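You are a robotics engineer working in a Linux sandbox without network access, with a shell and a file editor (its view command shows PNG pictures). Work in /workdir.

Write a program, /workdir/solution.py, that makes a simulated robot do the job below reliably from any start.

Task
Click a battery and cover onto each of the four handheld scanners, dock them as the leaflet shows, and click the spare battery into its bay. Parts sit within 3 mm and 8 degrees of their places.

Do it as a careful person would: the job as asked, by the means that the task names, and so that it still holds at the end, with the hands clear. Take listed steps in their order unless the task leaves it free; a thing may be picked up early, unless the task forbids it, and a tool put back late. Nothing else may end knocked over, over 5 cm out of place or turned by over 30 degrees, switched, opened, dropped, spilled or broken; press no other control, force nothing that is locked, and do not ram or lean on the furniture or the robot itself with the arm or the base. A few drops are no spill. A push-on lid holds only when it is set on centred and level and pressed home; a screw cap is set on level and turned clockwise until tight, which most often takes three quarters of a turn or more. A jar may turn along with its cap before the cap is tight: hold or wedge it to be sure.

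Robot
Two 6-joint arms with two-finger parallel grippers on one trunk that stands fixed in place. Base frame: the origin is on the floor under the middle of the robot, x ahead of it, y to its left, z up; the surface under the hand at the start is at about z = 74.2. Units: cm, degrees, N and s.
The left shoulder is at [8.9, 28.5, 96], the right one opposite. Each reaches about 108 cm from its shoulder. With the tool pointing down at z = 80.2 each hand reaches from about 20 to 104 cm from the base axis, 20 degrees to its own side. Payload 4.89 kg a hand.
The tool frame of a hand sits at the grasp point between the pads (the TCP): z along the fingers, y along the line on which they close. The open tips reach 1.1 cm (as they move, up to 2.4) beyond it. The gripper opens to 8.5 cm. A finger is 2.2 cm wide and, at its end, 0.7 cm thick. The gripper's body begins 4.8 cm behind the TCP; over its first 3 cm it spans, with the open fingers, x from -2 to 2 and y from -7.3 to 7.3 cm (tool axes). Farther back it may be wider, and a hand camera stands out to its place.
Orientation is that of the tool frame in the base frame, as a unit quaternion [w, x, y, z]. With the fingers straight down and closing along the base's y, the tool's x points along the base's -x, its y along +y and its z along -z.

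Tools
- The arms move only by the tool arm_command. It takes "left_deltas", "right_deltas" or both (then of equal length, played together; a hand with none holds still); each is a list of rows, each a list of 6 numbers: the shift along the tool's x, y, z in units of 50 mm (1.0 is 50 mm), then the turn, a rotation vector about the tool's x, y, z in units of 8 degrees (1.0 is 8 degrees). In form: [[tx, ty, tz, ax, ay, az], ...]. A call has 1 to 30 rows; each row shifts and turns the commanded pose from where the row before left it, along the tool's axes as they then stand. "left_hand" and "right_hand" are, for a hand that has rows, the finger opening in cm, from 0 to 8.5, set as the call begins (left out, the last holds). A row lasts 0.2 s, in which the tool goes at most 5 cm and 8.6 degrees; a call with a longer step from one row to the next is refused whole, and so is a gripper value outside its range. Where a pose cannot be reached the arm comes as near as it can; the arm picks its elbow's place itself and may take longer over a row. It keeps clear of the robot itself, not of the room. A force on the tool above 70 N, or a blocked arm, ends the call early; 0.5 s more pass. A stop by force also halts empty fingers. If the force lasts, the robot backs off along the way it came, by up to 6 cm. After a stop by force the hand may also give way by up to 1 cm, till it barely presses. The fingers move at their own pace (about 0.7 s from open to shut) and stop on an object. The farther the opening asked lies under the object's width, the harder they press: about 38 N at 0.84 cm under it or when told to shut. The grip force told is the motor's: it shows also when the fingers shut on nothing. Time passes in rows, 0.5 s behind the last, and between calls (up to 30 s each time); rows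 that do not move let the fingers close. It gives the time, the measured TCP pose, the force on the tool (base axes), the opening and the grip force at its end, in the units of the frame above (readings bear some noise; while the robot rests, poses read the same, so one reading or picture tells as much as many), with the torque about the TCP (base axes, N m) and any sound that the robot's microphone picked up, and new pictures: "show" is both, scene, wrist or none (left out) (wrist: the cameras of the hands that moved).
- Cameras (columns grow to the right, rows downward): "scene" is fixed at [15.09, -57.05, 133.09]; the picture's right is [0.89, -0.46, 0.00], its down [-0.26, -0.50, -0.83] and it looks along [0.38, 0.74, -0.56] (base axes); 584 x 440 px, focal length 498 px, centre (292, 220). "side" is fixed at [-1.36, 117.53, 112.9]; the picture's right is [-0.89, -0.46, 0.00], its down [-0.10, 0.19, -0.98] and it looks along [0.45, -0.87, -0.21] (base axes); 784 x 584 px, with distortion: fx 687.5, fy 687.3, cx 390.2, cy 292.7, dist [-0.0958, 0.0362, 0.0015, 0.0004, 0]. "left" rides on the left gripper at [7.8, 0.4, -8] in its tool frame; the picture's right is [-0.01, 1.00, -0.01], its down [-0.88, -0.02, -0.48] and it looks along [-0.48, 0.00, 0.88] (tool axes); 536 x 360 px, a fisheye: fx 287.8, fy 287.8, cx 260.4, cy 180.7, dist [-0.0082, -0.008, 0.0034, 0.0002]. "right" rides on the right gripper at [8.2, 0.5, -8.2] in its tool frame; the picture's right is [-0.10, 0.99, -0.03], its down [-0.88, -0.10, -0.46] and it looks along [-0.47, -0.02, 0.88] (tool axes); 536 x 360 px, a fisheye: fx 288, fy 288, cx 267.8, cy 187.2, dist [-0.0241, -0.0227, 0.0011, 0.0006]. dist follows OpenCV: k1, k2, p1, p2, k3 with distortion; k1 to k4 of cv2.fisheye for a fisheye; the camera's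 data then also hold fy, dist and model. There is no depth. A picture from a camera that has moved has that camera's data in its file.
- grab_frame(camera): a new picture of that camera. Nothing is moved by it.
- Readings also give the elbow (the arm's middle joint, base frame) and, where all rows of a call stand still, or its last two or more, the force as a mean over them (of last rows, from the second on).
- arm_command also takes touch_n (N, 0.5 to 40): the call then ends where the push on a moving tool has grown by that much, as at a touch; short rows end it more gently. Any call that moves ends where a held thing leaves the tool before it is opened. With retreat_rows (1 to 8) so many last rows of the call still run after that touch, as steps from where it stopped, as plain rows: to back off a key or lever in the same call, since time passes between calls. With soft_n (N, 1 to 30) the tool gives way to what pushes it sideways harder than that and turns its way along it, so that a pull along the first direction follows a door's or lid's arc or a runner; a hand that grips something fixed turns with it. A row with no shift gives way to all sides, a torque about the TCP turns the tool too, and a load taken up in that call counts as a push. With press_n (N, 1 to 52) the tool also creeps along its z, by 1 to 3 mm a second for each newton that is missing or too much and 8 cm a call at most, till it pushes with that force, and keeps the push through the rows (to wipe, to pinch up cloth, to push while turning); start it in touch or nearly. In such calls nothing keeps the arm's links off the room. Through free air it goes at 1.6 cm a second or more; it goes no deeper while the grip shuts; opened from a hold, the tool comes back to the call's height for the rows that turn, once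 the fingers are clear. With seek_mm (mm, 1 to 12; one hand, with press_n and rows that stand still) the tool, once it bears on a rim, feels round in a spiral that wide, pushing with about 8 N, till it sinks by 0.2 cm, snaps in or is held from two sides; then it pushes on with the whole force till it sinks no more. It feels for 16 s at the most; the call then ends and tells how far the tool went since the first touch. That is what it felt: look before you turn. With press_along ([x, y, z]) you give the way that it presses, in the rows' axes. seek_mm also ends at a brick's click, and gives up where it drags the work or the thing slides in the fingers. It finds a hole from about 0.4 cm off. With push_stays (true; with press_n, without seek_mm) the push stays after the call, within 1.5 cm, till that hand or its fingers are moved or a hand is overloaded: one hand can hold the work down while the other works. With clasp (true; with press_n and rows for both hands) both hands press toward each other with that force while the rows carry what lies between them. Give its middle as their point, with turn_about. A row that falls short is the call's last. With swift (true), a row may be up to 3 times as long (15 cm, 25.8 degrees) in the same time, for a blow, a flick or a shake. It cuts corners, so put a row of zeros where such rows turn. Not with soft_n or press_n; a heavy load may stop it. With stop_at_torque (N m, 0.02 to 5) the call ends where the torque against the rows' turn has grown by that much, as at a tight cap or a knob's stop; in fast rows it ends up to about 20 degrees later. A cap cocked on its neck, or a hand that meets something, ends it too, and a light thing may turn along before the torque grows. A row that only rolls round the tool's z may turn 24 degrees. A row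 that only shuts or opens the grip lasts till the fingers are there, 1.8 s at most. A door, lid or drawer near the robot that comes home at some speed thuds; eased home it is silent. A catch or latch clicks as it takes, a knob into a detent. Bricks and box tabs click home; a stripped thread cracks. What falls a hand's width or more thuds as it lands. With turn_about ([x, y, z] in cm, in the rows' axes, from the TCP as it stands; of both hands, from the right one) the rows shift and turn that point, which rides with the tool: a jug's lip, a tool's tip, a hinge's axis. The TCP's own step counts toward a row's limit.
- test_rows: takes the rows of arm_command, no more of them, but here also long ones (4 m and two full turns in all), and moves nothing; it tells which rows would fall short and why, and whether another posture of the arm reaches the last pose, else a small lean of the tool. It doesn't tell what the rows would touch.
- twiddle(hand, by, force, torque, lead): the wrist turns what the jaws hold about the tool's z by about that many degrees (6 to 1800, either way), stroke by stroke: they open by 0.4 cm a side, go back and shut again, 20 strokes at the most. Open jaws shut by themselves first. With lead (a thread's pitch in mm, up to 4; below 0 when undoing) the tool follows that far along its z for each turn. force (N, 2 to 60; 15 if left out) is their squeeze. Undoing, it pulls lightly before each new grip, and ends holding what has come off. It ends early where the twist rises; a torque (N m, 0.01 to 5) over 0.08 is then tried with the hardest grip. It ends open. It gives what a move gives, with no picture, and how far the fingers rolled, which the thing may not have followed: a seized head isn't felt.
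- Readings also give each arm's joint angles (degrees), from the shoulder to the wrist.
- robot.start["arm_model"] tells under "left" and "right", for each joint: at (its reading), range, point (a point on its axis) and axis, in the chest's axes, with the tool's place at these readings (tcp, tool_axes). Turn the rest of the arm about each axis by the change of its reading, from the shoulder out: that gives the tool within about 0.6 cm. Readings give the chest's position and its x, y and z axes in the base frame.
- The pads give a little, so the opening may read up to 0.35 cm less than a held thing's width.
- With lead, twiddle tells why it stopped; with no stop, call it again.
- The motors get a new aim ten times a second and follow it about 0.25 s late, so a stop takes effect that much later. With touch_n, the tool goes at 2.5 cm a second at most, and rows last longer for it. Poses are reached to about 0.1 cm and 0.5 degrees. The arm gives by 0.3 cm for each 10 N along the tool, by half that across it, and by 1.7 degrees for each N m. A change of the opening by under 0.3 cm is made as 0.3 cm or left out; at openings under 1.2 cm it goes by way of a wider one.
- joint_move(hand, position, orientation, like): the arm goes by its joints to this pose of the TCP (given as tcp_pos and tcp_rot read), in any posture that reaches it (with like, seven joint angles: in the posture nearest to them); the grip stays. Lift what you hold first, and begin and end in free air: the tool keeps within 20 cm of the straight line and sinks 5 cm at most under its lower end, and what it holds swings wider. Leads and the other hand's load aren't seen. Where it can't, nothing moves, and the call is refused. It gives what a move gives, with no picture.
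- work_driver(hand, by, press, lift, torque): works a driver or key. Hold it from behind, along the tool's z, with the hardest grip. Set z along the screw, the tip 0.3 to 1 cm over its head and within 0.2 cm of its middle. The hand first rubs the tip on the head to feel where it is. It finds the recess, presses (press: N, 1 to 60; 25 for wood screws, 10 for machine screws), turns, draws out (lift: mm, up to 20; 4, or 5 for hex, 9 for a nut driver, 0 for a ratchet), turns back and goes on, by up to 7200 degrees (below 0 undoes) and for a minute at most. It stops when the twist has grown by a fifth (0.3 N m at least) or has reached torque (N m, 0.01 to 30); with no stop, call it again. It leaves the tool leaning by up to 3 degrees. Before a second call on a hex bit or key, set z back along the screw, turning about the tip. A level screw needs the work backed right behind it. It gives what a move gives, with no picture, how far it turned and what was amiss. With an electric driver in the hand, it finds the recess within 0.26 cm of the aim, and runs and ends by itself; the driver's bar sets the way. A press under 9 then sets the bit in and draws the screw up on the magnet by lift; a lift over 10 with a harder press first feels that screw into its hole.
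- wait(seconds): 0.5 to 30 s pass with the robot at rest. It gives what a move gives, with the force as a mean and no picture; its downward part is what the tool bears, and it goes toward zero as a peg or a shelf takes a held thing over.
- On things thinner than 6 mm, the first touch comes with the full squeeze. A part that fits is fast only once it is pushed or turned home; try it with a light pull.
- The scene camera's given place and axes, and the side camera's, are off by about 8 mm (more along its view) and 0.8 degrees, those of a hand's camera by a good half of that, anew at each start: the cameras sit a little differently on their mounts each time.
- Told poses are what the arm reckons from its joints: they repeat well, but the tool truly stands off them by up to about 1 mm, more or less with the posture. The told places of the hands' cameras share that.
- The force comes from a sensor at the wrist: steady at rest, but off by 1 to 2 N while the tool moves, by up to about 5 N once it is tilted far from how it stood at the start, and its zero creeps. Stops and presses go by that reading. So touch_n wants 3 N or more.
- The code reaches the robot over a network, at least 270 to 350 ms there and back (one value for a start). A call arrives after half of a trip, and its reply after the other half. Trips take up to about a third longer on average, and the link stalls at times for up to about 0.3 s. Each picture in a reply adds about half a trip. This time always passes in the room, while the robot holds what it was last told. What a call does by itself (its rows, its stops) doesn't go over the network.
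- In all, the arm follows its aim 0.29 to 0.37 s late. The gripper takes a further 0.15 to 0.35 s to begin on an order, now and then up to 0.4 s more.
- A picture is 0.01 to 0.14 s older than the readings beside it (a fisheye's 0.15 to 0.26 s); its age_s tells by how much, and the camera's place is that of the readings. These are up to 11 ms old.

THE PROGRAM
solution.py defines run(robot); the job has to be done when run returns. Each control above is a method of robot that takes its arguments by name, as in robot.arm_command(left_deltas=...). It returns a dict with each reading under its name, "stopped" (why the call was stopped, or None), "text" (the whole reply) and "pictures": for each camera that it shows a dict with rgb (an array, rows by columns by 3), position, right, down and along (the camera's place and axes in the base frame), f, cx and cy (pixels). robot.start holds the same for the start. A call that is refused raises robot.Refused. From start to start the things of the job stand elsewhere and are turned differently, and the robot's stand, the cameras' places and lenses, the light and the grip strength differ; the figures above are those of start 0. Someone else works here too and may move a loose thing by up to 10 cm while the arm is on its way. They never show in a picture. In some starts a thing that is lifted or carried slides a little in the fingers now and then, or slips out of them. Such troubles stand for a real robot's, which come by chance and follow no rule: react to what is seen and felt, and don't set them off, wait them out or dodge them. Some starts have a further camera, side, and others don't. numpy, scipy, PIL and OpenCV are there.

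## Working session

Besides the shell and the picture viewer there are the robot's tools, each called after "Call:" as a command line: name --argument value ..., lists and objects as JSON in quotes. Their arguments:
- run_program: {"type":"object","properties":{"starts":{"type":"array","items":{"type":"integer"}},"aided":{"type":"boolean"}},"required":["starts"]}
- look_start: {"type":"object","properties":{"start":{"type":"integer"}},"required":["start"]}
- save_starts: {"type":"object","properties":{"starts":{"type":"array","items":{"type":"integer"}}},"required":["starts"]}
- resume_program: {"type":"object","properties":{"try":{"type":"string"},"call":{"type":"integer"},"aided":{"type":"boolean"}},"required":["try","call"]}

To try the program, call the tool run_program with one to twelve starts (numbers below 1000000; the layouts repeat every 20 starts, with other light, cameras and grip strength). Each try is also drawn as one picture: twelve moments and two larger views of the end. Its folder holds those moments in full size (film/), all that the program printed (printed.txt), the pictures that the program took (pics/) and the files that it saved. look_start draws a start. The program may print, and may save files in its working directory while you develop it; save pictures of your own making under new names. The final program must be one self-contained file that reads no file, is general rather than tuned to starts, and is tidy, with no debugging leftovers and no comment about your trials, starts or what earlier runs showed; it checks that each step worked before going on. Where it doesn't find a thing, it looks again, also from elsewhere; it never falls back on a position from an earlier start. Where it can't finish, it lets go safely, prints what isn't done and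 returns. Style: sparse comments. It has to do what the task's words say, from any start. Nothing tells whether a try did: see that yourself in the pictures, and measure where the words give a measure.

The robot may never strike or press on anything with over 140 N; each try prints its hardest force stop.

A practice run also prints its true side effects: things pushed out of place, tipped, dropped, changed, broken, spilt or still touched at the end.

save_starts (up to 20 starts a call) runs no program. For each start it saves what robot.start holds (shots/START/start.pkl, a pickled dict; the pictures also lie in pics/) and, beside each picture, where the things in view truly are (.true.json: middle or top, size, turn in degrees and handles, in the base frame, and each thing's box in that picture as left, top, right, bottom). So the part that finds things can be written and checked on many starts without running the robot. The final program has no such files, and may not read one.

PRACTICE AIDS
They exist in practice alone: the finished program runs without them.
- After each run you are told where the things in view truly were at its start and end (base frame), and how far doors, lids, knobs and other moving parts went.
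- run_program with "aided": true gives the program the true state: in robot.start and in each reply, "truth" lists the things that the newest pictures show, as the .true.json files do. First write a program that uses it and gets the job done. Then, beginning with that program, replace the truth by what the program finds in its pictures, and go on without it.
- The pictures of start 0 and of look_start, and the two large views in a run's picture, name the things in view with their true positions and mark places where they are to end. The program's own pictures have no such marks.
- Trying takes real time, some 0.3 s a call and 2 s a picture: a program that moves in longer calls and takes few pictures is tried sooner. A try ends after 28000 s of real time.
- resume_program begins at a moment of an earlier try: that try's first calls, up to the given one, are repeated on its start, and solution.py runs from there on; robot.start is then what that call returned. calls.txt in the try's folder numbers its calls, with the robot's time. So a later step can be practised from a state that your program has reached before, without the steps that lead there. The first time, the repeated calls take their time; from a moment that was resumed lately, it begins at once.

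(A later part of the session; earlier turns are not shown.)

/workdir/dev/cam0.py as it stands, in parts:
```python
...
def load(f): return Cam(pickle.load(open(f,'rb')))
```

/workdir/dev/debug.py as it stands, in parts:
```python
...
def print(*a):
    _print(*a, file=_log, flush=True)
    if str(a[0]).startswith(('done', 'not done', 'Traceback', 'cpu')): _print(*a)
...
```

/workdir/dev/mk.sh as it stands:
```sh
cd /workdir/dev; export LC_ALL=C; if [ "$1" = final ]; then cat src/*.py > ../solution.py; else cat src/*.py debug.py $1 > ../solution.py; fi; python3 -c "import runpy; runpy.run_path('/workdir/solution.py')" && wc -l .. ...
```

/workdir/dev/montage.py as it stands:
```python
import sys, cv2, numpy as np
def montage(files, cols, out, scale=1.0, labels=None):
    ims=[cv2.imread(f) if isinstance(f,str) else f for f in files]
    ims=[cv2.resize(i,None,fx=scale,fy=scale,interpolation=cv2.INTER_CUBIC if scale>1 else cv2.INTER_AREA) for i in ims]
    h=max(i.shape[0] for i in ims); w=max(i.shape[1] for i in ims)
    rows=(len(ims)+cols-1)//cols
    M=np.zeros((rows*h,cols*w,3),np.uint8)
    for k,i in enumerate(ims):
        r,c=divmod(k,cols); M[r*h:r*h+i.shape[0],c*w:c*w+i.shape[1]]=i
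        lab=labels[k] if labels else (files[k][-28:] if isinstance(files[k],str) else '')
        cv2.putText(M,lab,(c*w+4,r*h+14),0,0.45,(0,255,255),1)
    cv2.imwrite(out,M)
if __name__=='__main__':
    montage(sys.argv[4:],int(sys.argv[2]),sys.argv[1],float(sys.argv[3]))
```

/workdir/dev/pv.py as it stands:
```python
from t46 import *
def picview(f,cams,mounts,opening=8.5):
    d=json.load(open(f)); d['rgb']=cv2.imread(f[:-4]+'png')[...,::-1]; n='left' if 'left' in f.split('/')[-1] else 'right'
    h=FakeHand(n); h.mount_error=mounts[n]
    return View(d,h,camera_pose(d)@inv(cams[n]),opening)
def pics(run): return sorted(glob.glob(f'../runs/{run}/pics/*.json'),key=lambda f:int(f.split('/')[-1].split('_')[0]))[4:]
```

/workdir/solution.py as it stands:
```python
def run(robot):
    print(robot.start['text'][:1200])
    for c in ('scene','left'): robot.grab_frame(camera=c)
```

```bash
cd /workdir/dev && cat debug.py; echo ------; cat t47.py; echo ------; cat t53.py; echo -----; cat sm.py; ls /workdir/shots | wc -l
```

```text
# ---- development instrumentation (not part of the final program)
import pickle, time, traceback
_log = open('log.txt', 'w'); _print = print
def print(*a):
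    _print(*a, file=_log, flush=True)
    if str(a[0]).startswith(('done', 'not done', 'Traceback', 'cpu')): _print(*a)
np.set_printoptions(precision=2, suppress=True, linewidth=200)
_S = dict(n=0, truth=None, job=None, clock=0)
_N = {'charging dock': DOCK, 'handheld scanner': SCANNER, 'scanner battery': BATTERY, 'battery cover': COVER}
_SH = dict(BATTERY=BATTERY, COVER=COVER, SCANNER=SCANNER, DOCK=DOCK, LOADED=LOADED, COVERED=COVERED, STOCKED=STOCKED)
def _name(sh): return next((k for k, v in globals().items() if v is sh and k.isupper()), sh.name)
def _p(t): return f"{_name(t.shape)}({t.pose[0,3]:.1f},{t.pose[1,3]:.1f},{heading(t.pose):.0f})"
def _a(x):
    if isinstance(x, Thing): return _p(x)
    if isinstance(x, Hand): return x.name
    if isinstance(x, Shape): return _name(x)
    if isinstance(x, Grip): return f"grip(w{x.width},p{x.play},lean{10*lean_cost(x.tool)**.5:.0f},c{x.cost:.1f})"
    if isinstance(x, list): return '[' + ' '.join(map(_a, x)) + ']'
    return str(x) if isinstance(x, (int, float)) else '.'
def _err(t):
    c = apply(t.pose, (0, 0, {DOCK: 2.1, BATTERY: .65, COVER: .83, SCANNER: 1.1}[t.shape.kind]))
    T = [u for u in _S['truth'] or [] if _N.get(u['name']) is t.shape.kind]
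    if not T: return ''
    u = min(T, key=lambda u: norm(c - u['centre'])); m = 180 if t.shape.symmetric else 360
    return f"err {c - u['centre']} yaw {(heading(t.pose) - u['yaw'] + m / 2) % m - m / 2:.1f} tilt {u.get('tilt')}"
class _Robot:
    def __init__(s, r): s.r = r; s.start = r.start; s.calls = 0
    def __getattr__(s, k):
        f = getattr(s.r, k)
        def g(**kw):
            o = f(**kw); s.calls += 1
            if o.get('truth'): _S['truth'] = o['truth']
            if 'clock' in o: _S['clock'] = o['clock']
            for h in ('left', 'right'):
                if h + '_joint angles' in o: _S.setdefault('J' + h, []).append(o[h + '_joint angles'])
            if k == 'grab_frame': _S['pic'] = o['pictures'][kw['camera']]
            elif kw.get('touch_n') and (o['stopped'] or o.get('heard')) or o['stopped'] or o.get('heard', 'snap') != 'snap':
                h = 'left' if 'left_deltas' in kw else 'right'
                print(f"      #{s.calls} touch_n={kw.get('touch_n')} z={o[h+'_tcp_pos'][2]} F={o[h+'_wrist_force']} op={o[h+'_opening']} heard={o.get('heard')}", '' if 'as much as was asked' in str(o['stopped']) else o['stopped'])
            return o
        return g
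def _wrap(cls, name, after=None):
    f = getattr(cls, name)
    def g(self, *a, **k):
        if not after: print(f"[{_S['clock']:.0f}s #{_S['r'].calls}] {name}", *map(_a, a))
        r = f(self, *a, **k)
        if after: after(self, r, *a)
        return r
    setattr(cls, name, g)
for _n in 'survey hunt pick set_down relocate insert pass_on dock press_home overview inspect retrieve circle straighten drag'.split():
    if hasattr(Job, _n): _wrap(Job, _n)
def _look(h, v):
    _S['n'] += 1; j = _S['job']; v.number = _S['n']
    d = dict(_S['pic']); d.update(tcp=h.pose, opening=h.opening, hand=h.name, truth=_S['truth'], mount=h.mount_error, call=_S['r'].calls,
        things=[(_name(t.shape), t.pose, t.held, t.lost, t.pocket) for t in j.scene.things], grip=h.grip and h.grip.tool, astray=[t.astray for t in j.scene.things],
        cams={g.name: g.camera for g in j.hands}, mounts={g.name: g.mount_error for g in j.hands})
    pickle.dump(d, open(f"v{_S['n']:03d}.pkl", 'wb'))
    if j.scene.ground and j.scene.ground is not _S.get('g'):
        _S['g'] = j.scene.ground; pickle.dump(j.scene.ground.__dict__, open('ground.pkl', 'wb'))
_wrap(Hand, 'look', _look)
_wrap(Hand, 'nudge', lambda h, r, *a: print(f"      #{_S['r'].calls} nudge", h.pose[:3, 3], h.force, h.clicked))
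_fit = fit
def fit(*a, **k):
    r = _fit(*a, **k); _S['fit0'] = _S.get('fit'); _S['fit'] = r[1:]; return r
_bf = best_fit
def best_fit(*a):
    r = _bf(*a); _S['fit'] = r[1:]; return r
def _conf(s, r, t, v): _S.get('quiet') or print(f"    v{_S['n']} confirm {_p(t)} {r} sup {_S['fit'][0]:.2f} shown {_S['fit'][1]:.2f}", _err(t))
_wrap(Scene, 'confirm', _conf)
_wrap(Scene, 'find', lambda s, r, t, *a: print(f"    v{_S['n']} FIND {_p(t)} {r}", _err(t)))
_wrap(Scene, 'search', lambda s, r, v, sh, *a: a and print(f"    v{_S['n']} search {_name(sh)}", [(round(float(m), 2), *p[:2, 3].round(1).tolist(), round(heading(p))) for m, p in r[:3]]))
_trace = trace
def trace(views, scene, t, point):
    r = _trace(views, scene, t, point)
    print(f"    TRACE v{views[0].number}-{_S['n']} at {point[0]:.1f},{point[1]:.1f} {r} {_p(t)} z {t.pose[2,3]-scene.bench:.1f} tilt {np.degrees(np.arccos(np.clip(t.pose[2,2],-1,1))):.0f}", _err(t)); return r
_review = Scene.review
def _rv(s, v):
    _S['quiet'] = True; _review(s, v); _S['quiet'] = False
Scene.review = _rv
_cg = Job.check_grip
def _check(self, h, v, *a):
    g = h.grip
    try: return _cg(self, h, v, *a)
    finally:
        if h.load:
            d = g.tool @ inv(h.grip.tool)
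            print(f"    v{_S['n']} grip {_name(h.load.shape)} shift {d[:3,3]} turn {turn_between(np.eye(4), d)} sup {_S['fit0'][0]:.2f}/{_S['fit'][0]:.2f} shown {_S['fit'][1]:.2f}", _err(h.load) if h.load.shape.kind is not SCANNER else '')
Job.check_grip = _check
SETBACKS = (Trouble,)
_init = Job.__init__
def _ji(self, r): _S['job'] = self; _init(self, r)
Job.__init__ = _ji
_run = run
def run(robot):
    _S['r'] = r = _Robot(robot); r.Refused = robot.Refused; t = time.process_time()
    try: _run(r)
    except Exception: print(traceback.format_exc())
    for h in ('left', 'right'): print(' joints', h, np.min(_S['J' + h], 0), np.max(_S['J' + h], 0))
    print('tilts', [(t['centre'], t['tilt']) for t in _S['truth'] or [] if t['name'] == 'handheld scanner'])
    print('cpu', round(time.process_time() - t), 'calls', r.calls, 'pics', _S['n'], 'clock', _S['clock'])
------
import glob,cv2,numpy as np,json,re
from montage import montage
F={}
for f in glob.glob('../shots/*/pics/000_scene.png')+glob.glob('../runs/*/pics/000_scene.png'):
    F[int(re.search(r'(\d+)/pics',f)[1])]=f
print(len(F)); ks=sorted(k for k in F if k>=200)
ims=[cv2.resize(cv2.imread(F[k])[60:400,60:584],(160,104),interpolation=cv2.INTER_AREA) for k in ks]
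montage(ims,10,'../tmp/m1.png',1,[str(k) for k in ks])
------
from pv import *
# pictures around "missed": consecutive close pictures of unaided runs
for s in (301,302,307):
    fs=pics(f'035_start{s}'); P=[(f.split('/')[-1][:-5],np.round(json.load(open(f))['position']).astype(int).tolist()) for f in fs]
    C=[l.split() for l in open(f'../runs/035_start{s}/calls.txt')]; g=[int(c[0]) for c in C if c[-1]=='grab_frame']
    print(s,' '.join(f"{i}:{p[0][4]}{p[1][0]},{p[1][1]},{p[1][2]}(#{g[i]})" for i,p in list(enumerate(P))[12:32]))
-----
import sys,glob,re
# compact story of runs: sm.py GLOB [max lines]
for d in sorted(glob.glob('../runs/'+sys.argv[1])):
    out=[]
    for l in open(d+'/log.txt'):
        l=l.rstrip()
        if l.startswith('    TRACE'):
            m=re.match(r'\s+TRACE (\S+) at (\S+) (\w)\w+ (\w+)\S+ z (\S+) tilt (\d+)(?: err \[(.*)\] yaw (\S+) tilt (\S+))?',l)
            e=max(abs(float(x)) for x in m[7].split()) if m[7] else -1
            out.append(f"T({m[1].split(chr(45))[0]} {m[4][0] if m[4]!=str(chr(67))+str(chr(79))+str(chr(86))+str(chr(69))+str(chr(82))+str(chr(69))+str(chr(68)) else chr(83)}{m[6]})" if m[3]=='T' else f"F({m[1]})")
        elif l.startswith('['):
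            k=l.split('] ')[1].split()[0]
            if k in ('retrieve','set_down','relocate','press_home','drag'): out.append(k[:3])
            elif k in('insert','pass_on','dock'): out.append(k[0])
        elif not l.startswith((' ','tilts','cpu')): out.append('DROP' if 'purpose' in l else '<'+l[:44]+'>')
    o=[]
    for x in out:
        if x.startswith('<') and x in o: x=x[:12]+'>'
        o.append(x)
    s=' '.join(o); n=int(sys.argv[2]) if len(sys.argv)>2 else 900
    print(d[8:],s[:n],'...' if len(s)>n else '','\n')
140
```

```bash
cd /workdir/dev && cat > t54.py <<'E'
import glob,cv2,numpy as np,json,re
from montage import montage
R=[]
for s in range(400,500):
    d=f'../shots/{s}/pics/000_'
    im=cv2.imread(d+'scene.png'); T=json.load(open(d+'scene.true.json'))
    T=T['things'] if isinstance(T,dict) else T
    B=np.array([t['box'] for t in T if t['name'] in('handheld scanner','scanner battery','battery cover','charging dock') and t.get('box')])
    m=np.zeros(im.shape[:2],np.uint8)
    for b in B.astype(int): m[max(b[1]-8,0):b[3]+8,max(b[0]-8,0):b[2]+8]=1
    for t in T:
        if t.get('box') and t['name'] in('handheld scanner','scanner battery','battery cover'):
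            b=np.array(t['box']).astype(int); m[max(b[1],0):b[3],max(b[0],0):b[2]]=0
    g=cv2.cvtColor(im,cv2.COLOR_BGR2GRAY).astype(np.float32)
    v=cv2.GaussianBlur(g,(0,0),1)[m>0]
    row=[s,np.percentile(v,97)/np.percentile(v,55),np.percentile(v,55),np.percentile(v,97)]
    for c in('left','right'):
        h=cv2.imread(d+c+'.png').astype(np.float32); g=h.mean(2)
        noise=np.median(abs(g-cv2.GaussianBlur(g,(0,0),1.2)))
        gr=np.hypot(*np.gradient(cv2.GaussianBlur(g,(0,0),.6))); gr2=np.hypot(*np.gradient(cv2.GaussianBlur(g,(0,0),2.5)))
        k=gr2>np.percentile(gr2,98)
        row+=[noise,np.percentile(gr[k],90)/np.percentile(gr2[k],90),g.mean(),h[...,2].mean()/h[...,0].mean()]
    R.append(row)
R=np.array(R); np.set_printoptions(precision=2,suppress=True,linewidth=200)
N='start sun med hi Ln Lsharp Lb Lrb Rn Rsharp Rb Rrb'.split()
for k in range(1,len(N)):
    o=np.argsort(R[:,k]); print(N[k],'low',[(int(R[i,0]),round(float(R[i,k]),2)) for i in o[:3]],'high',[(int(R[i,0]),round(float(R[i,k]),2)) for i in o[-5:]])
o=np.argsort(-R[:,1])[:12]
montage([cv2.imread(f'../shots/{int(R[i,0])}/pics/000_scene.png')[60:400,60:584] for i in o],4,'../tmp/m1.png',.7,[str(int(R[i,0])) for i in o])
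E
OMP_NUM_THREADS=1 python3 t54.py
```

```text
sun low [(411, 1.22), (408, 1.22), (468, 1.23)] high [(464, 1.47), (498, 1.48), (493, 1.51), (490, 1.66), (450, 2.02)]
med low [(434, 71.18), (464, 74.02), (406, 74.63)] high [(484, 133.97), (471, 135.11), (453, 140.29), (468, 140.89), (472, 143.0)]
hi low [(467, 95.28), (434, 98.22), (457, 106.22)] high [(468, 172.84), (471, 175.59), (484, 177.04), (453, 180.49), (472, 188.16)]
Ln low [(421, 0.64), (443, 0.67), (480, 0.67)] high [(425, 1.69), (491, 1.71), (438, 1.74), (415, 1.88), (404, 1.91)]
Lsharp low [(434, 1.76), (487, 1.86), (421, 1.9)] high [(409, 2.82), (485, 2.85), (402, 2.86), (478, 2.87), (469, 2.89)]
Lb low [(498, 71.91), (480, 72.97), (411, 73.3)] high [(484, 116.98), (459, 117.61), (402, 120.4), (425, 122.75), (453, 125.8)]
Lrb low [(404, 0.91), (416, 0.99), (435, 0.99)] high [(426, 1.34), (462, 1.34), (474, 1.35), (407, 1.4), (463, 1.45)]
Rn low [(494, 0.61), (456, 0.64), (410, 0.65)] high [(441, 1.75), (405, 1.75), (495, 1.92), (401, 1.94), (466, 2.07)]
Rsharp low [(445, 1.71), (487, 1.92), (464, 1.94)] high [(412, 3.04), (495, 3.05), (449, 3.07), (435, 3.12), (438, 3.14)]
Rb low [(447, 53.45), (449, 56.05), (481, 57.52)] high [(452, 93.09), (459, 93.59), (484, 99.36), (425, 102.39), (437, 112.32)]
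Rrb low [(434, 0.88), (440, 0.95), (485, 0.96)] high [(406, 1.32), (400, 1.32), (407, 1.33), (480, 1.34), (444, 1.36)]
```

View /workdir/tmp/m1.png

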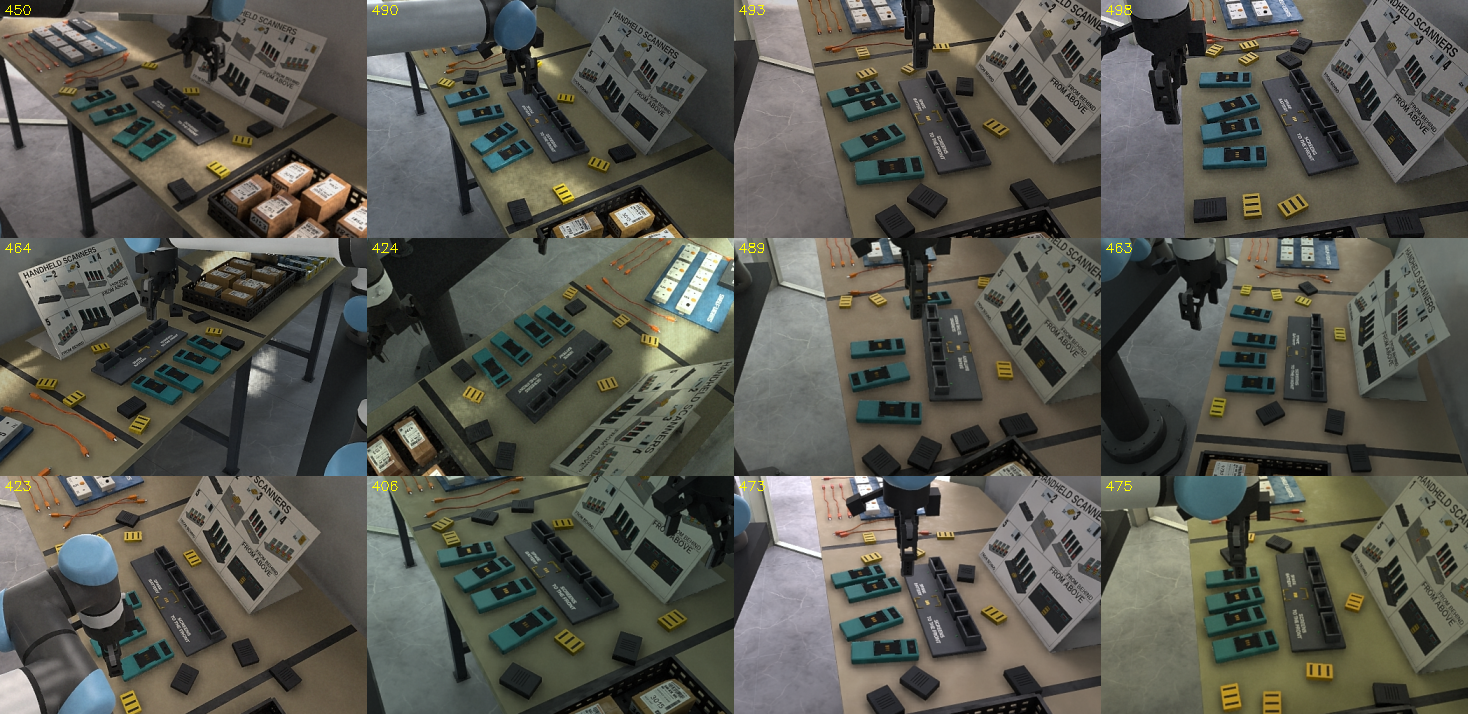

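```bash
cd /workdir/dev && cat short.py && bash mk.sh short.py
```

```text
_step = Job.step
def _st(self):
    _S['steps'] = _S.get('steps', 0) + 1
    if not self.surveyed and _S['steps'] > 2: return True
    return _step(self)
Job.step = _st
2030 ../solution.py
```

Call:
run_program --starts '[300,450,490,424,434,445,466,404,463,487,447,475]' --aided true

```text
start 300: the program ran to its end; ended at 908 s after 345 calls; force stops 0; side effects: none; picture: runs/045_start300/film.png
truly, at the start (base frame, cm): charging dock middle [65.8, 8.7, 76.3], turned -88.0 degrees; handheld scanner middle [38.2, 33.9, 75.3], turned -3.0 degrees; handheld scanner middle [43.9, 12.9, 75.3], turned -58.0 degrees; handheld scanner middle [45.5, 1.6, 75.3], turned -84.0 degrees; handheld scanner middle [48.2, -11.1, 75.3], turned -79.0 degrees; scanner battery middle [67.8, 39.5, 74.8], turned 29.0 degrees; scanner battery middle [47.3, 38.6, 74.8], turned -11.0 degrees; scanner battery middle [55.3, -22.2, 74.8], turned 20.0 degrees; scanner battery middle [77.1, 3.8, 74.8], turned -161.0 degrees; scanner battery middle [45.3, 29.4, 74.8], turned 83.0 degrees; battery cover middle [46.1, -22.3, 75.0], turned -4.0 degrees; battery cover middle [58.3, 32.5, 75.0], turned 158.0 degrees; battery cover middle [64.5, -18.2, 75.0], turned 28.0 degrees; battery cover middle [58.7, 44.7, 75.0], turned 63.0 degrees; orange plug middle [63.4, 50.3, 74.8], turned -114.0 degrees; orange lead middle [49.8, 52.4, 74.5]
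truly, at the end (base frame, cm): charging dock middle [65.8, 8.7, 76.3], turned -88.0 degrees; handheld scanner middle [69.5, 4.4, 83.0], turned 92.0 degrees; handheld scanner middle [68.9, 22.0, 83.0], turned 92.0 degrees; handheld scanner middle [69.8, -4.4, 83.0], turned 92.0 degrees; handheld scanner middle [69.2, 13.3, 83.0], turned 92.0 degrees; scanner battery middle [62.9, 8.6, 76.2], turned 92.0 degrees; scanner battery middle [70.3, 22.1, 83.6], turned -88.0 degrees; scanner battery middle [70.6, 13.3, 83.6], turned 92.0 degrees; scanner battery middle [71.2, -4.4, 83.6], turned -88.0 degrees; scanner battery middle [70.9, 4.4, 83.6], turned 92.0 degrees; battery cover middle [70.8, 13.3, 83.6], turned -88.0 degrees; battery cover middle [71.4, -4.4, 83.6], turned 92.0 degrees; battery cover middle [71.1, 4.4, 83.6], turned 92.0 degrees; battery cover middle [70.5, 22.1, 83.6], turned 92.0 degrees; orange lead middle [47.2, 54.5, 74.5]; orange plug middle [34.6, 59.6, 74.8], turned 12.0 degrees
done
cpu 59 calls 345 pics 75 clock 907.7

start 450: the program ran to its end; ended at 891 s after 330 calls; force stops 0; side effects: none; picture: runs/045_start450/film.png
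truly, at the start (base frame, cm): charging dock middle [78.3, -7.2, 76.5], turned -92.0 degrees; handheld scanner middle [59.5, 14.9, 75.5], turned -90.0 degrees; handheld scanner middle [60.3, 3.9, 75.5], turned -98.0 degrees; handheld scanner middle [60.4, -8.2, 75.5], turned -72.0 degrees; handheld scanner middle [61.2, -16.8, 75.5], turned -80.0 degrees; scanner battery middle [55.2, 25.7, 75.0], turned -140.0 degrees; scanner battery middle [89.9, -0.2, 75.0], turned -126.0 degrees; scanner battery middle [83.4, -31.2, 75.0], turned -144.0 degrees; scanner battery middle [69.0, -36.0, 75.0], turned 3.0 degrees; scanner battery middle [89.6, 24.5, 75.0], turned -149.0 degrees; battery cover middle [64.5, 25.3, 75.2], turned 151.0 degrees; battery cover middle [56.0, -36.6, 75.2], turned -7.0 degrees; battery cover middle [92.2, -30.2, 75.2], turned 87.0 degrees; battery cover middle [76.4, 18.5, 75.2], turned 167.0 degrees; small parcel middle [64.3, -50.6, 78.3], turned -91.0 degrees; orange plug middle [58.7, 32.5, 75.0], turned -87.0 degrees
truly, at the end (base frame, cm): charging dock middle [78.3, -7.2, 76.5], turned -92.0 degrees; handheld scanner middle [82.2, 5.8, 83.2], turned 88.0 degrees; handheld scanner middle [81.4, -20.4, 83.2], turned 88.0 degrees; handheld scanner middle [81.7, -11.7, 83.2], turned 88.0 degrees; handheld scanner middle [82.0, -2.9, 83.2], turned 88.0 degrees; scanner battery middle [83.6, 5.8, 83.8], turned -92.0 degrees; scanner battery middle [83.1, -11.7, 83.8], turned -92.0 degrees; scanner battery middle [75.4, -7.1, 76.4], turned -92.0 degrees; scanner battery middle [83.3, -3.0, 83.8], turned -92.0 degrees; scanner battery middle [82.8, -20.5, 83.8], turned -92.0 degrees; battery cover middle [83.8, 5.8, 83.8], turned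 88.0 degrees; battery cover middle [83.5, -3.0, 83.8], turned -92.0 degrees; battery cover middle [83.3, -11.7, 83.8], turned -92.0 degrees; battery cover middle [83.0, -20.5, 83.8], turned 88.0 degrees; orange plug middle [53.8, 47.2, 75.0], turned 1.0 degrees; small parcel middle [64.4, -58.6, 78.9], turned -89.0 degrees
done
cpu 58 calls 330 pics 70 clock 891.0

start 490: the program ran to its end; ended at 1016 s after 384 calls; force stops 0; side effects: none; picture: runs/045_start490/film.png
truly, at the start (base frame, cm): charging dock middle [78.3, -7.2, 76.5], turned -92.0 degrees; handheld scanner middle [59.5, 14.9, 75.5], turned -90.0 degrees; handheld scanner middle [60.3, 3.9, 75.5], turned -98.0 degrees; handheld scanner middle [60.4, -8.2, 75.5], turned -72.0 degrees; handheld scanner middle [61.2, -16.8, 75.5], turned -80.0 degrees; scanner battery middle [55.2, 25.7, 75.0], turned -140.0 degrees; scanner battery middle [89.9, -0.2, 75.0], turned -126.0 degrees; scanner battery middle [83.4, -31.2, 75.0], turned -144.0 degrees; scanner battery middle [69.0, -36.0, 75.0], turned 3.0 degrees; scanner battery middle [89.6, 24.5, 75.0], turned -149.0 degrees; battery cover middle [64.5, 25.3, 75.2], turned 151.0 degrees; battery cover middle [56.0, -36.6, 75.2], turned -7.0 degrees; battery cover middle [92.2, -30.2, 75.2], turned 87.0 degrees; battery cover middle [76.4, 18.5, 75.2], turned 167.0 degrees; orange plug middle [58.7, 32.5, 75.0], turned -87.0 degrees; orange plug middle [60.6, 36.2, 75.0], turned -88.0 degrees
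truly, at the end (base frame, cm): charging dock middle [78.3, -7.2, 76.5], turned -92.0 degrees; handheld scanner middle [81.7, -11.7, 83.2], turned 88.0 degrees; handheld scanner middle [81.5, -20.5, 83.2], turned 88.0 degrees; handheld scanner middle [82.0, -3.0, 83.2], turned 88.0 degrees; handheld scanner middle [82.3, 5.8, 83.2], turned 88.0 degrees; scanner battery middle [83.1, -11.7, 83.8], turned -92.0 degrees; scanner battery middle [83.4, -3.0, 83.8], turned -92.0 degrees; scanner battery middle [83.6, 5.8, 83.8], turned -92.0 degrees; scanner battery middle [75.4, -7.1, 76.4], turned 88.0 degrees; scanner battery middle [82.9, -20.5, 83.8], turned -92.0 degrees; battery cover middle [83.3, -11.7, 83.8], turned 88.0 degrees; battery cover middle [83.8, 5.8, 83.8], turned -92.0 degrees; battery cover middle [83.6, -3.0, 83.8], turned -92.0 degrees; battery cover middle [83.0, -20.5, 83.8], turned 88.0 degrees; small parcel middle [64.4, -58.6, 78.9], turned -89.0 degrees; small parcel middle [64.3, -50.6, 78.3], turned -91.0 degrees
done
cpu 51 calls 384 pics 80 clock 1016.1

start 424: the program ran to its end; ended at 859 s after 314 calls; force stops 0; side effects: none; picture: runs/045_start424/film.png
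truly, at the start (base frame, cm): charging dock middle [72.5, -7.9, 76.7], turned -100.0 degrees; handheld scanner middle [59.2, 8.4, 75.7], turned -99.0 degrees; handheld scanner middle [55.7, 0.6, 75.7], turned -103.0 degrees; handheld scanner middle [54.1, -9.9, 75.7], turned -97.0 degrees; handheld scanner middle [53.6, -19.5, 75.7], turned -106.0 degrees; scanner battery middle [56.6, 23.2, 75.3], turned -179.0 degrees; scanner battery middle [55.4, -29.8, 75.3], turned 100.0 degrees; scanner battery middle [89.9, 19.8, 75.3], turned 107.0 degrees; scanner battery middle [86.1, -3.4, 75.3], turned 143.0 degrees; scanner battery middle [78.3, 22.0, 75.3], turned 166.0 degrees; battery cover middle [47.1, -25.4, 75.5], turned -100.0 degrees; battery cover middle [61.9, 18.3, 75.5], turned 163.0 degrees; battery cover middle [64.1, -37.5, 75.5], turned -31.0 degrees; battery cover middle [74.2, -38.3, 75.5], turned -152.0 degrees; small parcel middle [53.6, -49.5, 78.6], turned -103.0 degrees; small parcel middle [52.0, -57.4, 79.2], turned -102.0 degrees
truly, at the end (base frame, cm): charging dock middle [72.5, -7.9, 76.7], turned -100.0 degrees; handheld scanner middle [78.4, 4.5, 83.4], turned 80.0 degrees; handheld scanner middle [73.5, -21.6, 83.4], turned 80.0 degrees; handheld scanner middle [76.7, -4.2, 83.4], turned 80.0 degrees; handheld scanner middle [75.1, -12.8, 83.4], turned 80.0 degrees; scanner battery middle [69.6, -7.3, 76.7], turned -100.0 degrees; scanner battery middle [76.5, -13.0, 84.0], turned 80.0 degrees; scanner battery middle [74.9, -21.8, 84.0], turned -100.0 degrees; scanner battery middle [78.1, -4.4, 84.0], turned 80.0 degrees; scanner battery middle [79.7, 4.3, 84.0], turned 80.0 degrees; battery cover middle [78.3, -4.5, 84.0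], turned -100.0 degrees; battery cover middle [79.9, 4.3, 84.0], turned 80.0 degrees; battery cover middle [76.7, -13.1, 84.0], turned -100.0 degrees; battery cover middle [75.1, -21.8, 84.0], turned -100.0 degrees; small parcel middle [52.0, -57.4, 79.2], turned -102.0 degrees; small parcel middle [53.6, -49.5, 78.6], turned -103.0 degrees
done
cpu 55 calls 314 pics 66 clock 858.5

start 434: the program ran to its end; ended at 837 s after 317 calls; force stops 0; side effects: none; picture: runs/045_start434/film.png
truly, at the start (base frame, cm): charging dock middle [65.6, -11.5, 75.6], turned -89.0 degrees; handheld scanner middle [43.3, 11.1, 74.6], turned -11.0 degrees; handheld scanner middle [47.5, -5.0, 74.6], turned -97.0 degrees; handheld scanner middle [46.1, -13.0, 74.6], turned -100.0 degrees; handheld scanner middle [43.7, -26.7, 74.6], turned -103.0 degrees; scanner battery middle [39.8, -36.8, 74.1], turned 64.0 degrees; scanner battery middle [60.8, 13.7, 74.1], turned 34.0 degrees; scanner battery middle [56.4, 25.1, 74.1], turned -145.0 degrees; scanner battery middle [64.4, 23.9, 74.1], turned -64.0 degrees; scanner battery middle [75.1, 17.6, 74.1], turned -39.0 degrees; battery cover middle [45.7, 23.7, 74.3], turned 66.0 degrees; battery cover middle [56.3, -34.6, 74.3], turned -11.0 degrees; battery cover middle [75.7, -43.5, 74.3], turned 35.0 degrees; battery cover middle [62.6, -41.5, 74.3], turned 180.0 degrees; orange lead middle [63.7, 29.1, 73.9]; small parcel middle [55.7, -55.4, 76.9], turned -103.0 degrees
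truly, at the end (base frame, cm): charging dock middle [65.6, -11.5, 75.6], turned -89.0 degrees; handheld scanner middle [69.3, -24.6, 82.3], turned 91.0 degrees; handheld scanner middle [69.1, 1.8, 82.3], turned 91.0 degrees; handheld scanner middle [69.3, -15.8, 82.3], turned 91.0 degrees; handheld scanner middle [69.1, -7.0, 82.3], turned 91.0 degrees; scanner battery middle [70.5, -7.0, 82.9], turned 91.0 degrees; scanner battery middle [70.4, 1.8, 82.9], turned 91.0 degrees; scanner battery middle [62.7, -11.5, 75.6], turned 91.0 degrees; scanner battery middle [70.7, -24.6, 82.9], turned -89.0 degrees; scanner battery middle [70.6, -15.8, 82.9], turned -89.0 degrees; battery cover middle [70.9, -24.6, 82.9], turned 91.0 degrees; battery cover middle [70.7, -7.0, 82.9], turned -89.0 degrees; battery cover middle [70.6, 1.9, 82.9], turned 91.0 degrees; battery cover middle [70.8, -15.8, 82.9], turned 91.0 degrees; small parcel middle [40.5, -58.0, 78.1], turned -103.0 degrees; small parcel middle [42.3, -50.2, 77.5], turned -105.0 degrees
done
cpu 51 calls 317 pics 66 clock 836.4

start 445: the program ran to its end; ended at 958 s after 358 calls; force stops 0; side effects: none; picture: runs/045_start445/film.png
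truly, at the start (base frame, cm): charging dock middle [73.7, -24.8, 75.7], turned -102.0 degrees; handheld scanner middle [60.0, -7.9, 74.7], turned 64.0 degrees; handheld scanner middle [56.9, -17.2, 74.7], turned -108.0 degrees; handheld scanner middle [55.5, -25.8, 74.7], turned -113.0 degrees; handheld scanner middle [53.2, -36.0, 74.7], turned -94.0 degrees; scanner battery middle [85.4, -28.0, 74.2], turned -30.0 degrees; scanner battery middle [58.6, 2.3, 74.2], turned -113.0 degrees; scanner battery middle [69.9, 9.3, 74.2], turned 40.0 degrees; scanner battery middle [65.9, -51.3, 74.2], turned -164.0 degrees; scanner battery middle [91.9, -6.6, 74.2], turned 163.0 degrees; battery cover middle [74.5, -0.8, 74.4], turned 4.0 degrees; battery cover middle [57.8, -47.5, 74.4], turned 17.0 degrees; battery cover middle [81.6, -44.8, 74.4], turned -179.0 degrees; battery cover middle [45.8, -51.4, 74.4], turned -128.0 degrees; small parcel middle [51.0, -65.6, 77.6], turned -99.0 degrees; orange plug middle [63.7, 16.5, 74.2], turned -97.0 degrees
truly, at the end (base frame, cm): charging dock middle [73.7, -24.8, 75.7], turned -102.0 degrees; handheld scanner middle [74.3, -38.5, 82.4], turned 78.0 degrees; handheld scanner middle [76.2, -29.9, 82.4], turned 78.0 degrees; handheld scanner middle [78.1, -21.3, 82.4], turned 78.0 degrees; handheld scanner middle [80.0, -12.8, 82.4], turned 78.0 degrees; scanner battery middle [79.5, -21.6, 83.0], turned -102.0 degrees; scanner battery middle [70.9, -24.2, 75.7], turned -102.0 degrees; scanner battery middle [75.6, -38.8, 83.0], turned -102.0 degrees; scanner battery middle [81.4, -13.1, 83.0], turned -102.0 degrees; scanner battery middle [77.5, -30.2, 83.0], turned 78.0 degrees; battery cover middle [75.8, -38.8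, 83.0], turned 78.0 degrees; battery cover middle [79.6, -21.6, 83.0], turned 78.0 degrees; battery cover middle [77.7, -30.3, 83.0], turned -102.0 degrees; battery cover middle [81.5, -13.1, 83.0], turned 78.0 degrees; small parcel middle [51.0, -65.6, 77.6], turned -99.0 degrees; small parcel middle [50.0, -73.6, 78.2], turned -98.0 degrees
done
cpu 74 calls 358 pics 79 clock 957.8

start 466: the program ran to its end; ended at 779 s after 292 calls; force stops 0; side effects: none; picture: runs/045_start466/film.png
truly, at the start (base frame, cm): charging dock middle [63.6, 0.1, 75.2], turned -89.0 degrees; handheld scanner middle [45.6, 15.5, 74.2], turned -98.0 degrees; handheld scanner middle [46.8, 6.1, 74.2], turned -80.0 degrees; handheld scanner middle [47.9, -2.7, 74.2], turned -89.0 degrees; handheld scanner middle [47.4, -14.4, 74.2], turned -79.0 degrees; scanner battery middle [44.1, 23.5, 73.7], turned -1.0 degrees; scanner battery middle [78.0, -26.6, 73.7], turned 96.0 degrees; scanner battery middle [44.2, 31.2, 73.7], turned 119.0 degrees; scanner battery middle [75.0, 16.5, 73.7], turned -107.0 degrees; scanner battery middle [54.4, -21.8, 73.7], turned -164.0 degrees; battery cover middle [41.0, -25.9, 73.9], turned -149.0 degrees; battery cover middle [64.3, -28.6, 73.9], turned -49.0 degrees; battery cover middle [56.4, 29.5, 73.9], turned -136.0 degrees; battery cover middle [68.9, 29.9, 73.9], turned -119.0 degrees; orange plug middle [70.9, 39.2, 73.7], turned -84.0 degrees; small parcel middle [59.9, -43.4, 76.5], turned -89.0 degrees
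truly, at the end (base frame, cm): charging dock middle [63.6, 0.1, 75.2], turned -89.0 degrees; handheld scanner middle [67.0, 13.3, 81.9], turned 91.0 degrees; handheld scanner middle [67.1, 4.6, 81.9], turned 91.0 degrees; handheld scanner middle [67.2, -13.0, 81.9], turned 91.0 degrees; handheld scanner middle [67.1, -4.3, 81.9], turned 91.0 degrees; scanner battery middle [68.3, 13.4, 82.5], turned 91.0 degrees; scanner battery middle [68.5, -4.3, 82.5], turned -89.0 degrees; scanner battery middle [68.5, 4.6, 82.5], turned 91.0 degrees; scanner battery middle [68.6, -13.0, 82.5], turned -89.0 degrees; scanner battery middle [60.7, 0.0, 75.2], turned 90.0 degrees; battery cover middle [68.7, -4.3, 82.5], turned -89.0 degrees; battery cover middle [68.8, -13.0, 82.5], turned -89.0 degrees; battery cover middle [68.5, 13.4, 82.5], turned -89.0 degrees; battery cover middle [68.6, 4.6, 82.5], turned -89.0 degrees; small parcel middle [45.9, -49.8, 77.7], turned -89.0 degrees; small parcel middle [46.1, -57.8, 76.4], turned -89.0 degrees
done
cpu 58 calls 292 pics 65 clock 778.7

start 404: the program ran to its end; ended at 1319 s after 475 calls; force stops 0; side effects: none; picture: runs/045_start404/film.png
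truly, at the start (base frame, cm): charging dock middle [72.4, -7.9, 76.7], turned -100.0 degrees; handheld scanner middle [59.2, 8.3, 75.7], turned -99.0 degrees; handheld scanner middle [55.7, 0.5, 75.7], turned -103.0 degrees; handheld scanner middle [54.1, -10.0, 75.7], turned -97.0 degrees; handheld scanner middle [53.6, -19.5, 75.7], turned -106.0 degrees; scanner battery middle [56.6, 23.2, 75.3], turned -179.0 degrees; scanner battery middle [55.4, -29.8, 75.3], turned 100.0 degrees; scanner battery middle [89.9, 19.8, 75.3], turned 107.0 degrees; scanner battery middle [86.1, -3.4, 75.3], turned 143.0 degrees; scanner battery middle [78.3, 22.0, 75.3], turned 167.0 degrees; battery cover middle [47.1, -25.4, 75.5], turned -100.0 degrees; battery cover middle [61.9, 18.2, 75.5], turned 163.0 degrees; battery cover middle [64.1, -37.5, 75.5], turned -31.0 degrees; battery cover middle [74.2, -38.3, 75.5], turned -152.0 degrees; small parcel middle [53.6, -49.5, 78.6], turned -103.0 degrees; small parcel middle [52.0, -57.4, 79.2], turned -102.0 degrees
truly, at the end (base frame, cm): charging dock middle [72.5, -7.9, 76.7], turned -100.0 degrees; handheld scanner middle [76.8, -4.3, 83.4], turned 80.0 degrees; handheld scanner middle [73.6, -21.5, 83.4], turned 80.0 degrees; handheld scanner middle [78.4, 4.4, 83.4], turned 80.0 degrees; handheld scanner middle [75.1, -12.9, 83.4], turned 80.0 degrees; scanner battery middle [69.6, -7.4, 76.7], turned -101.0 degrees; scanner battery middle [76.5, -13.2, 84.0], turned 80.0 degrees; scanner battery middle [74.9, -21.7, 84.0], turned -100.0 degrees; scanner battery middle [79.8, 4.2, 84.0], turned 80.0 degrees; scanner battery middle [78.1, -4.5, 84.0], turned 80.0 degrees; battery cover middle [79.9, 4.1, 84.0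], turned -100.0 degrees; battery cover middle [78.3, -4.5, 84.0], turned 80.0 degrees; battery cover middle [76.7, -13.2, 84.0], turned -100.0 degrees; battery cover middle [75.1, -21.7, 84.0], turned -100.0 degrees; small parcel middle [52.0, -57.4, 79.2], turned -102.0 degrees; small parcel middle [53.6, -49.5, 78.6], turned -103.0 degrees
done
cpu 91 calls 475 pics 102 clock 1318.6

start 463: the program ran to its end; ended at 752 s after 288 calls; force stops 0; side effects: none; picture: runs/045_start463/film.png
truly, at the start (base frame, cm): charging dock middle [75.6, 14.0, 75.6], turned -78.0 degrees; handheld scanner middle [52.4, 27.7, 74.6], turned -86.0 degrees; handheld scanner middle [57.9, 15.1, 74.6], turned -80.0 degrees; handheld scanner middle [57.1, 5.7, 74.6], turned -76.0 degrees; handheld scanner middle [62.5, -2.8, 74.6], turned -76.0 degrees; scanner battery middle [58.2, 41.3, 74.2], turned 26.0 degrees; scanner battery middle [68.9, 40.5, 74.2], turned 77.0 degrees; scanner battery middle [56.3, -13.1, 74.2], turned -170.0 degrees; scanner battery middle [45.9, 40.6, 74.2], turned -173.0 degrees; scanner battery middle [84.8, 26.7, 74.2], turned -168.0 degrees; battery cover middle [71.0, -10.5, 74.3], turned -43.0 degrees; battery cover middle [68.9, 49.0, 74.3], turned -132.0 degrees; battery cover middle [95.8, -16.5, 74.3], turned -161.0 degrees; battery cover middle [88.5, -7.8, 74.3], turned 3.0 degrees; orange lead middle [61.2, 56.9, 74.1]; orange lead middle [59.1, 56.9, 73.9]
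truly, at the end (base frame, cm): charging dock middle [75.6, 14.0, 75.6], turned -78.0 degrees; handheld scanner middle [81.7, 1.9, 82.3], turned 102.0 degrees; handheld scanner middle [79.9, 10.4, 82.3], turned 102.0 degrees; handheld scanner middle [76.3, 27.6, 82.3], turned 102.0 degrees; handheld scanner middle [78.1, 19.0, 82.3], turned 102.0 degrees; scanner battery middle [81.3, 10.7, 82.9], turned 102.0 degrees; scanner battery middle [72.7, 13.4, 75.6], turned 102.0 degrees; scanner battery middle [79.4, 19.3, 82.9], turned -78.0 degrees; scanner battery middle [83.1, 2.1, 82.9], turned -78.0 degrees; scanner battery middle [77.6, 27.9, 82.9], turned -78.0 degrees; battery cover middle [79.6, 19.3, 82.9], turned -78.0 degrees; battery cover middle [83.3, 2.2, 82.9], turned -78.0 degrees; battery cover middle [77.8, 27.9, 82.9], turned -78.0 degrees; battery cover middle [81.4, 10.8, 82.9], turned 102.0 degrees; orange plug middle [45.2, 57.7, 74.1], turned -107.0 degrees; orange plug middle [48.6, 51.9, 74.1], turned -41.0 degrees
done
cpu 50 calls 288 pics 61 clock 751.5

start 487: the program ran to its end; ended at 982 s after 384 calls; force stops 0; side effects: none; picture: runs/045_start487/film.png
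truly, at the start (base frame, cm): charging dock middle [79.2, 0.1, 76.1], turned -84.0 degrees; handheld scanner middle [60.1, 17.5, 75.1], turned -100.0 degrees; handheld scanner middle [60.8, 5.7, 75.1], turned -72.0 degrees; handheld scanner middle [62.1, -6.0, 75.1], turned -80.0 degrees; handheld scanner middle [62.7, -15.9, 75.1], turned -73.0 degrees; scanner battery middle [64.8, 34.8, 74.6], turned -140.0 degrees; scanner battery middle [54.9, 32.3, 74.6], turned -37.0 degrees; scanner battery middle [59.9, -25.0, 74.6], turned -167.0 degrees; scanner battery middle [73.8, 33.6, 74.6], turned 167.0 degrees; scanner battery middle [88.4, 30.8, 74.6], turned -152.0 degrees; battery cover middle [80.0, 24.5, 74.8], turned 128.0 degrees; battery cover middle [67.8, -25.0, 74.8], turned 12.0 degrees; battery cover middle [82.1, -25.1, 74.8], turned 11.0 degrees; battery cover middle [94.2, -22.0, 74.8], turned -16.0 degrees; orange plug middle [56.0, 40.7, 74.6], turned -91.0 degrees; orange plug middle [54.8, 45.1, 74.6], turned -70.0 degrees
truly, at the end (base frame, cm): charging dock middle [79.2, 0.1, 76.1], turned -84.0 degrees; handheld scanner middle [82.3, 4.9, 82.8], turned 96.0 degrees; handheld scanner middle [84.2, -12.7, 82.8], turned 96.0 degrees; handheld scanner middle [83.3, -4.0, 82.8], turned 96.0 degrees; handheld scanner middle [81.3, 13.6, 82.8], turned 96.0 degrees; scanner battery middle [85.6, -12.5, 83.4], turned -84.0 degrees; scanner battery middle [83.6, 5.0, 83.4], turned -84.0 degrees; scanner battery middle [82.7, 13.7, 83.4], turned -84.0 degrees; scanner battery middle [76.3, -0.3, 76.1], turned -84.0 degrees; scanner battery middle [84.6, -3.8, 83.4], turned -84.0 degrees; battery cover middle [83.8, 5.0, 83.4], turned 96.0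 degrees; battery cover middle [82.9, 13.7, 83.4], turned 96.0 degrees; battery cover middle [84.8, -3.8, 83.4], turned -84.0 degrees; battery cover middle [85.8, -12.5, 83.4], turned -84.0 degrees; orange plug middle [49.7, 53.4, 74.6], turned 6.0 degrees; orange plug middle [53.3, 53.8, 74.6], turned 6.0 degrees
done
cpu 56 calls 384 pics 81 clock 982.0

start 447: the program ran to its end; ended at 767 s after 287 calls; force stops 0; side effects: none; picture: runs/045_start447/film.png
truly, at the start (base frame, cm): charging dock middle [79.2, 0.1, 76.1], turned -84.0 degrees; handheld scanner middle [60.1, 17.5, 75.1], turned -100.0 degrees; handheld scanner middle [60.8, 5.7, 75.1], turned -72.0 degrees; handheld scanner middle [62.1, -6.0, 75.1], turned -80.0 degrees; handheld scanner middle [62.7, -15.9, 75.1], turned -73.0 degrees; scanner battery middle [64.8, 34.8, 74.6], turned -140.0 degrees; scanner battery middle [54.9, 32.3, 74.6], turned -37.0 degrees; scanner battery middle [59.9, -25.0, 74.6], turned -167.0 degrees; scanner battery middle [73.8, 33.6, 74.6], turned 167.0 degrees; scanner battery middle [88.4, 30.8, 74.6], turned -152.0 degrees; battery cover middle [80.0, 24.5, 74.8], turned 128.0 degrees; battery cover middle [67.8, -25.0, 74.8], turned 12.0 degrees; battery cover middle [82.1, -25.1, 74.8], turned 11.0 degrees; battery cover middle [94.2, -22.0, 74.8], turned -16.0 degrees; orange plug middle [56.0, 40.7, 74.6], turned -90.0 degrees; orange lead middle [70.4, 40.6, 74.4]
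truly, at the end (base frame, cm): charging dock middle [79.2, 0.1, 76.1], turned -84.0 degrees; handheld scanner middle [84.1, -12.7, 82.8], turned 96.0 degrees; handheld scanner middle [83.2, -3.9, 82.8], turned 96.0 degrees; handheld scanner middle [81.3, 13.6, 82.8], turned 96.0 degrees; handheld scanner middle [82.2, 4.7, 82.8], turned 96.0 degrees; scanner battery middle [84.5, -3.7, 83.4], turned -84.0 degrees; scanner battery middle [85.5, -12.5, 83.4], turned -84.0 degrees; scanner battery middle [83.6, 4.9, 83.4], turned -84.0 degrees; scanner battery middle [76.3, -0.3, 76.1], turned -84.0 degrees; scanner battery middle [82.7, 13.8, 83.4], turned -84.0 degrees; battery cover middle [85.7, -12.5, 83.4], turned 96.0 degrees; battery cover middle [83.8, 4.9, 83.4], turned 96.0 degrees; battery cover middle [82.9, 13.8, 83.4], turned -84.0 degrees; battery cover middle [84.7, -3.7, 83.4], turned -84.0 degrees; orange plug middle [49.7, 53.4, 74.6], turned 6.0 degrees; orange plug middle [53.3, 53.8, 74.6], turned 6.0 degrees
done
cpu 48 calls 287 pics 59 clock 767.3

start 475: the program ran to its end; ended at 915 s after 330 calls; force stops 0; side effects: none; picture: runs/045_start475/film.png
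truly, at the start (base frame, cm): charging dock middle [71.1, 18.7, 76.2], turned -86.0 degrees; handheld scanner middle [51.4, 26.8, 75.2], turned -81.0 degrees; handheld scanner middle [52.5, 17.8, 75.2], turned -74.0 degrees; handheld scanner middle [52.8, 10.3, 75.2], turned -73.0 degrees; handheld scanner middle [55.5, 2.3, 75.2], turned -76.0 degrees; scanner battery middle [61.2, -12.9, 74.7], turned -1.0 degrees; scanner battery middle [54.6, 45.8, 74.7], turned 82.0 degrees; scanner battery middle [83.1, 15.9, 74.7], turned 154.0 degrees; scanner battery middle [52.8, -11.0, 74.7], turned 11.0 degrees; scanner battery middle [71.7, -5.2, 74.7], turned 84.0 degrees; battery cover middle [87.6, 41.6, 74.9], turned 135.0 degrees; battery cover middle [50.8, 36.9, 74.9], turned 28.0 degrees; battery cover middle [64.9, 42.1, 74.9], turned -127.0 degrees; battery cover middle [85.5, -11.4, 74.9], turned 85.0 degrees; orange lead middle [58.6, 57.2, 74.4]; orange lead middle [57.2, 60.1, 74.4]
truly, at the end (base frame, cm): charging dock middle [71.1, 18.7, 76.2], turned -86.0 degrees; handheld scanner middle [75.5, 5.8, 82.9], turned 94.0 degrees; handheld scanner middle [74.9, 14.6, 82.9], turned 94.0 degrees; handheld scanner middle [74.4, 23.3, 82.9], turned 94.0 degrees; handheld scanner middle [73.7, 32.2, 82.9], turned 94.0 degrees; scanner battery middle [68.2, 18.5, 76.1], turned 93.0 degrees; scanner battery middle [76.9, 5.9, 83.5], turned 94.0 degrees; scanner battery middle [76.3, 14.7, 83.5], turned 94.0 degrees; scanner battery middle [75.1, 32.3, 83.5], turned 94.0 degrees; scanner battery middle [75.7, 23.3, 83.5], turned 94.0 degrees; battery cover middle [75.9, 23.4, 83.5], turned 94.0 degrees; battery cover middle [77.1, 5.9, 83.5], turned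 94.0 degrees; battery cover middle [76.5, 14.7, 83.5], turned -86.0 degrees; battery cover middle [75.3, 32.3, 83.5], turned 94.0 degrees; orange plug middle [44.3, 55.6, 74.7], turned -77.0 degrees; orange plug middle [42.8, 61.2, 74.7], turned -98.0 degrees
done
cpu 87 calls 330 pics 76 clock 914.7
```

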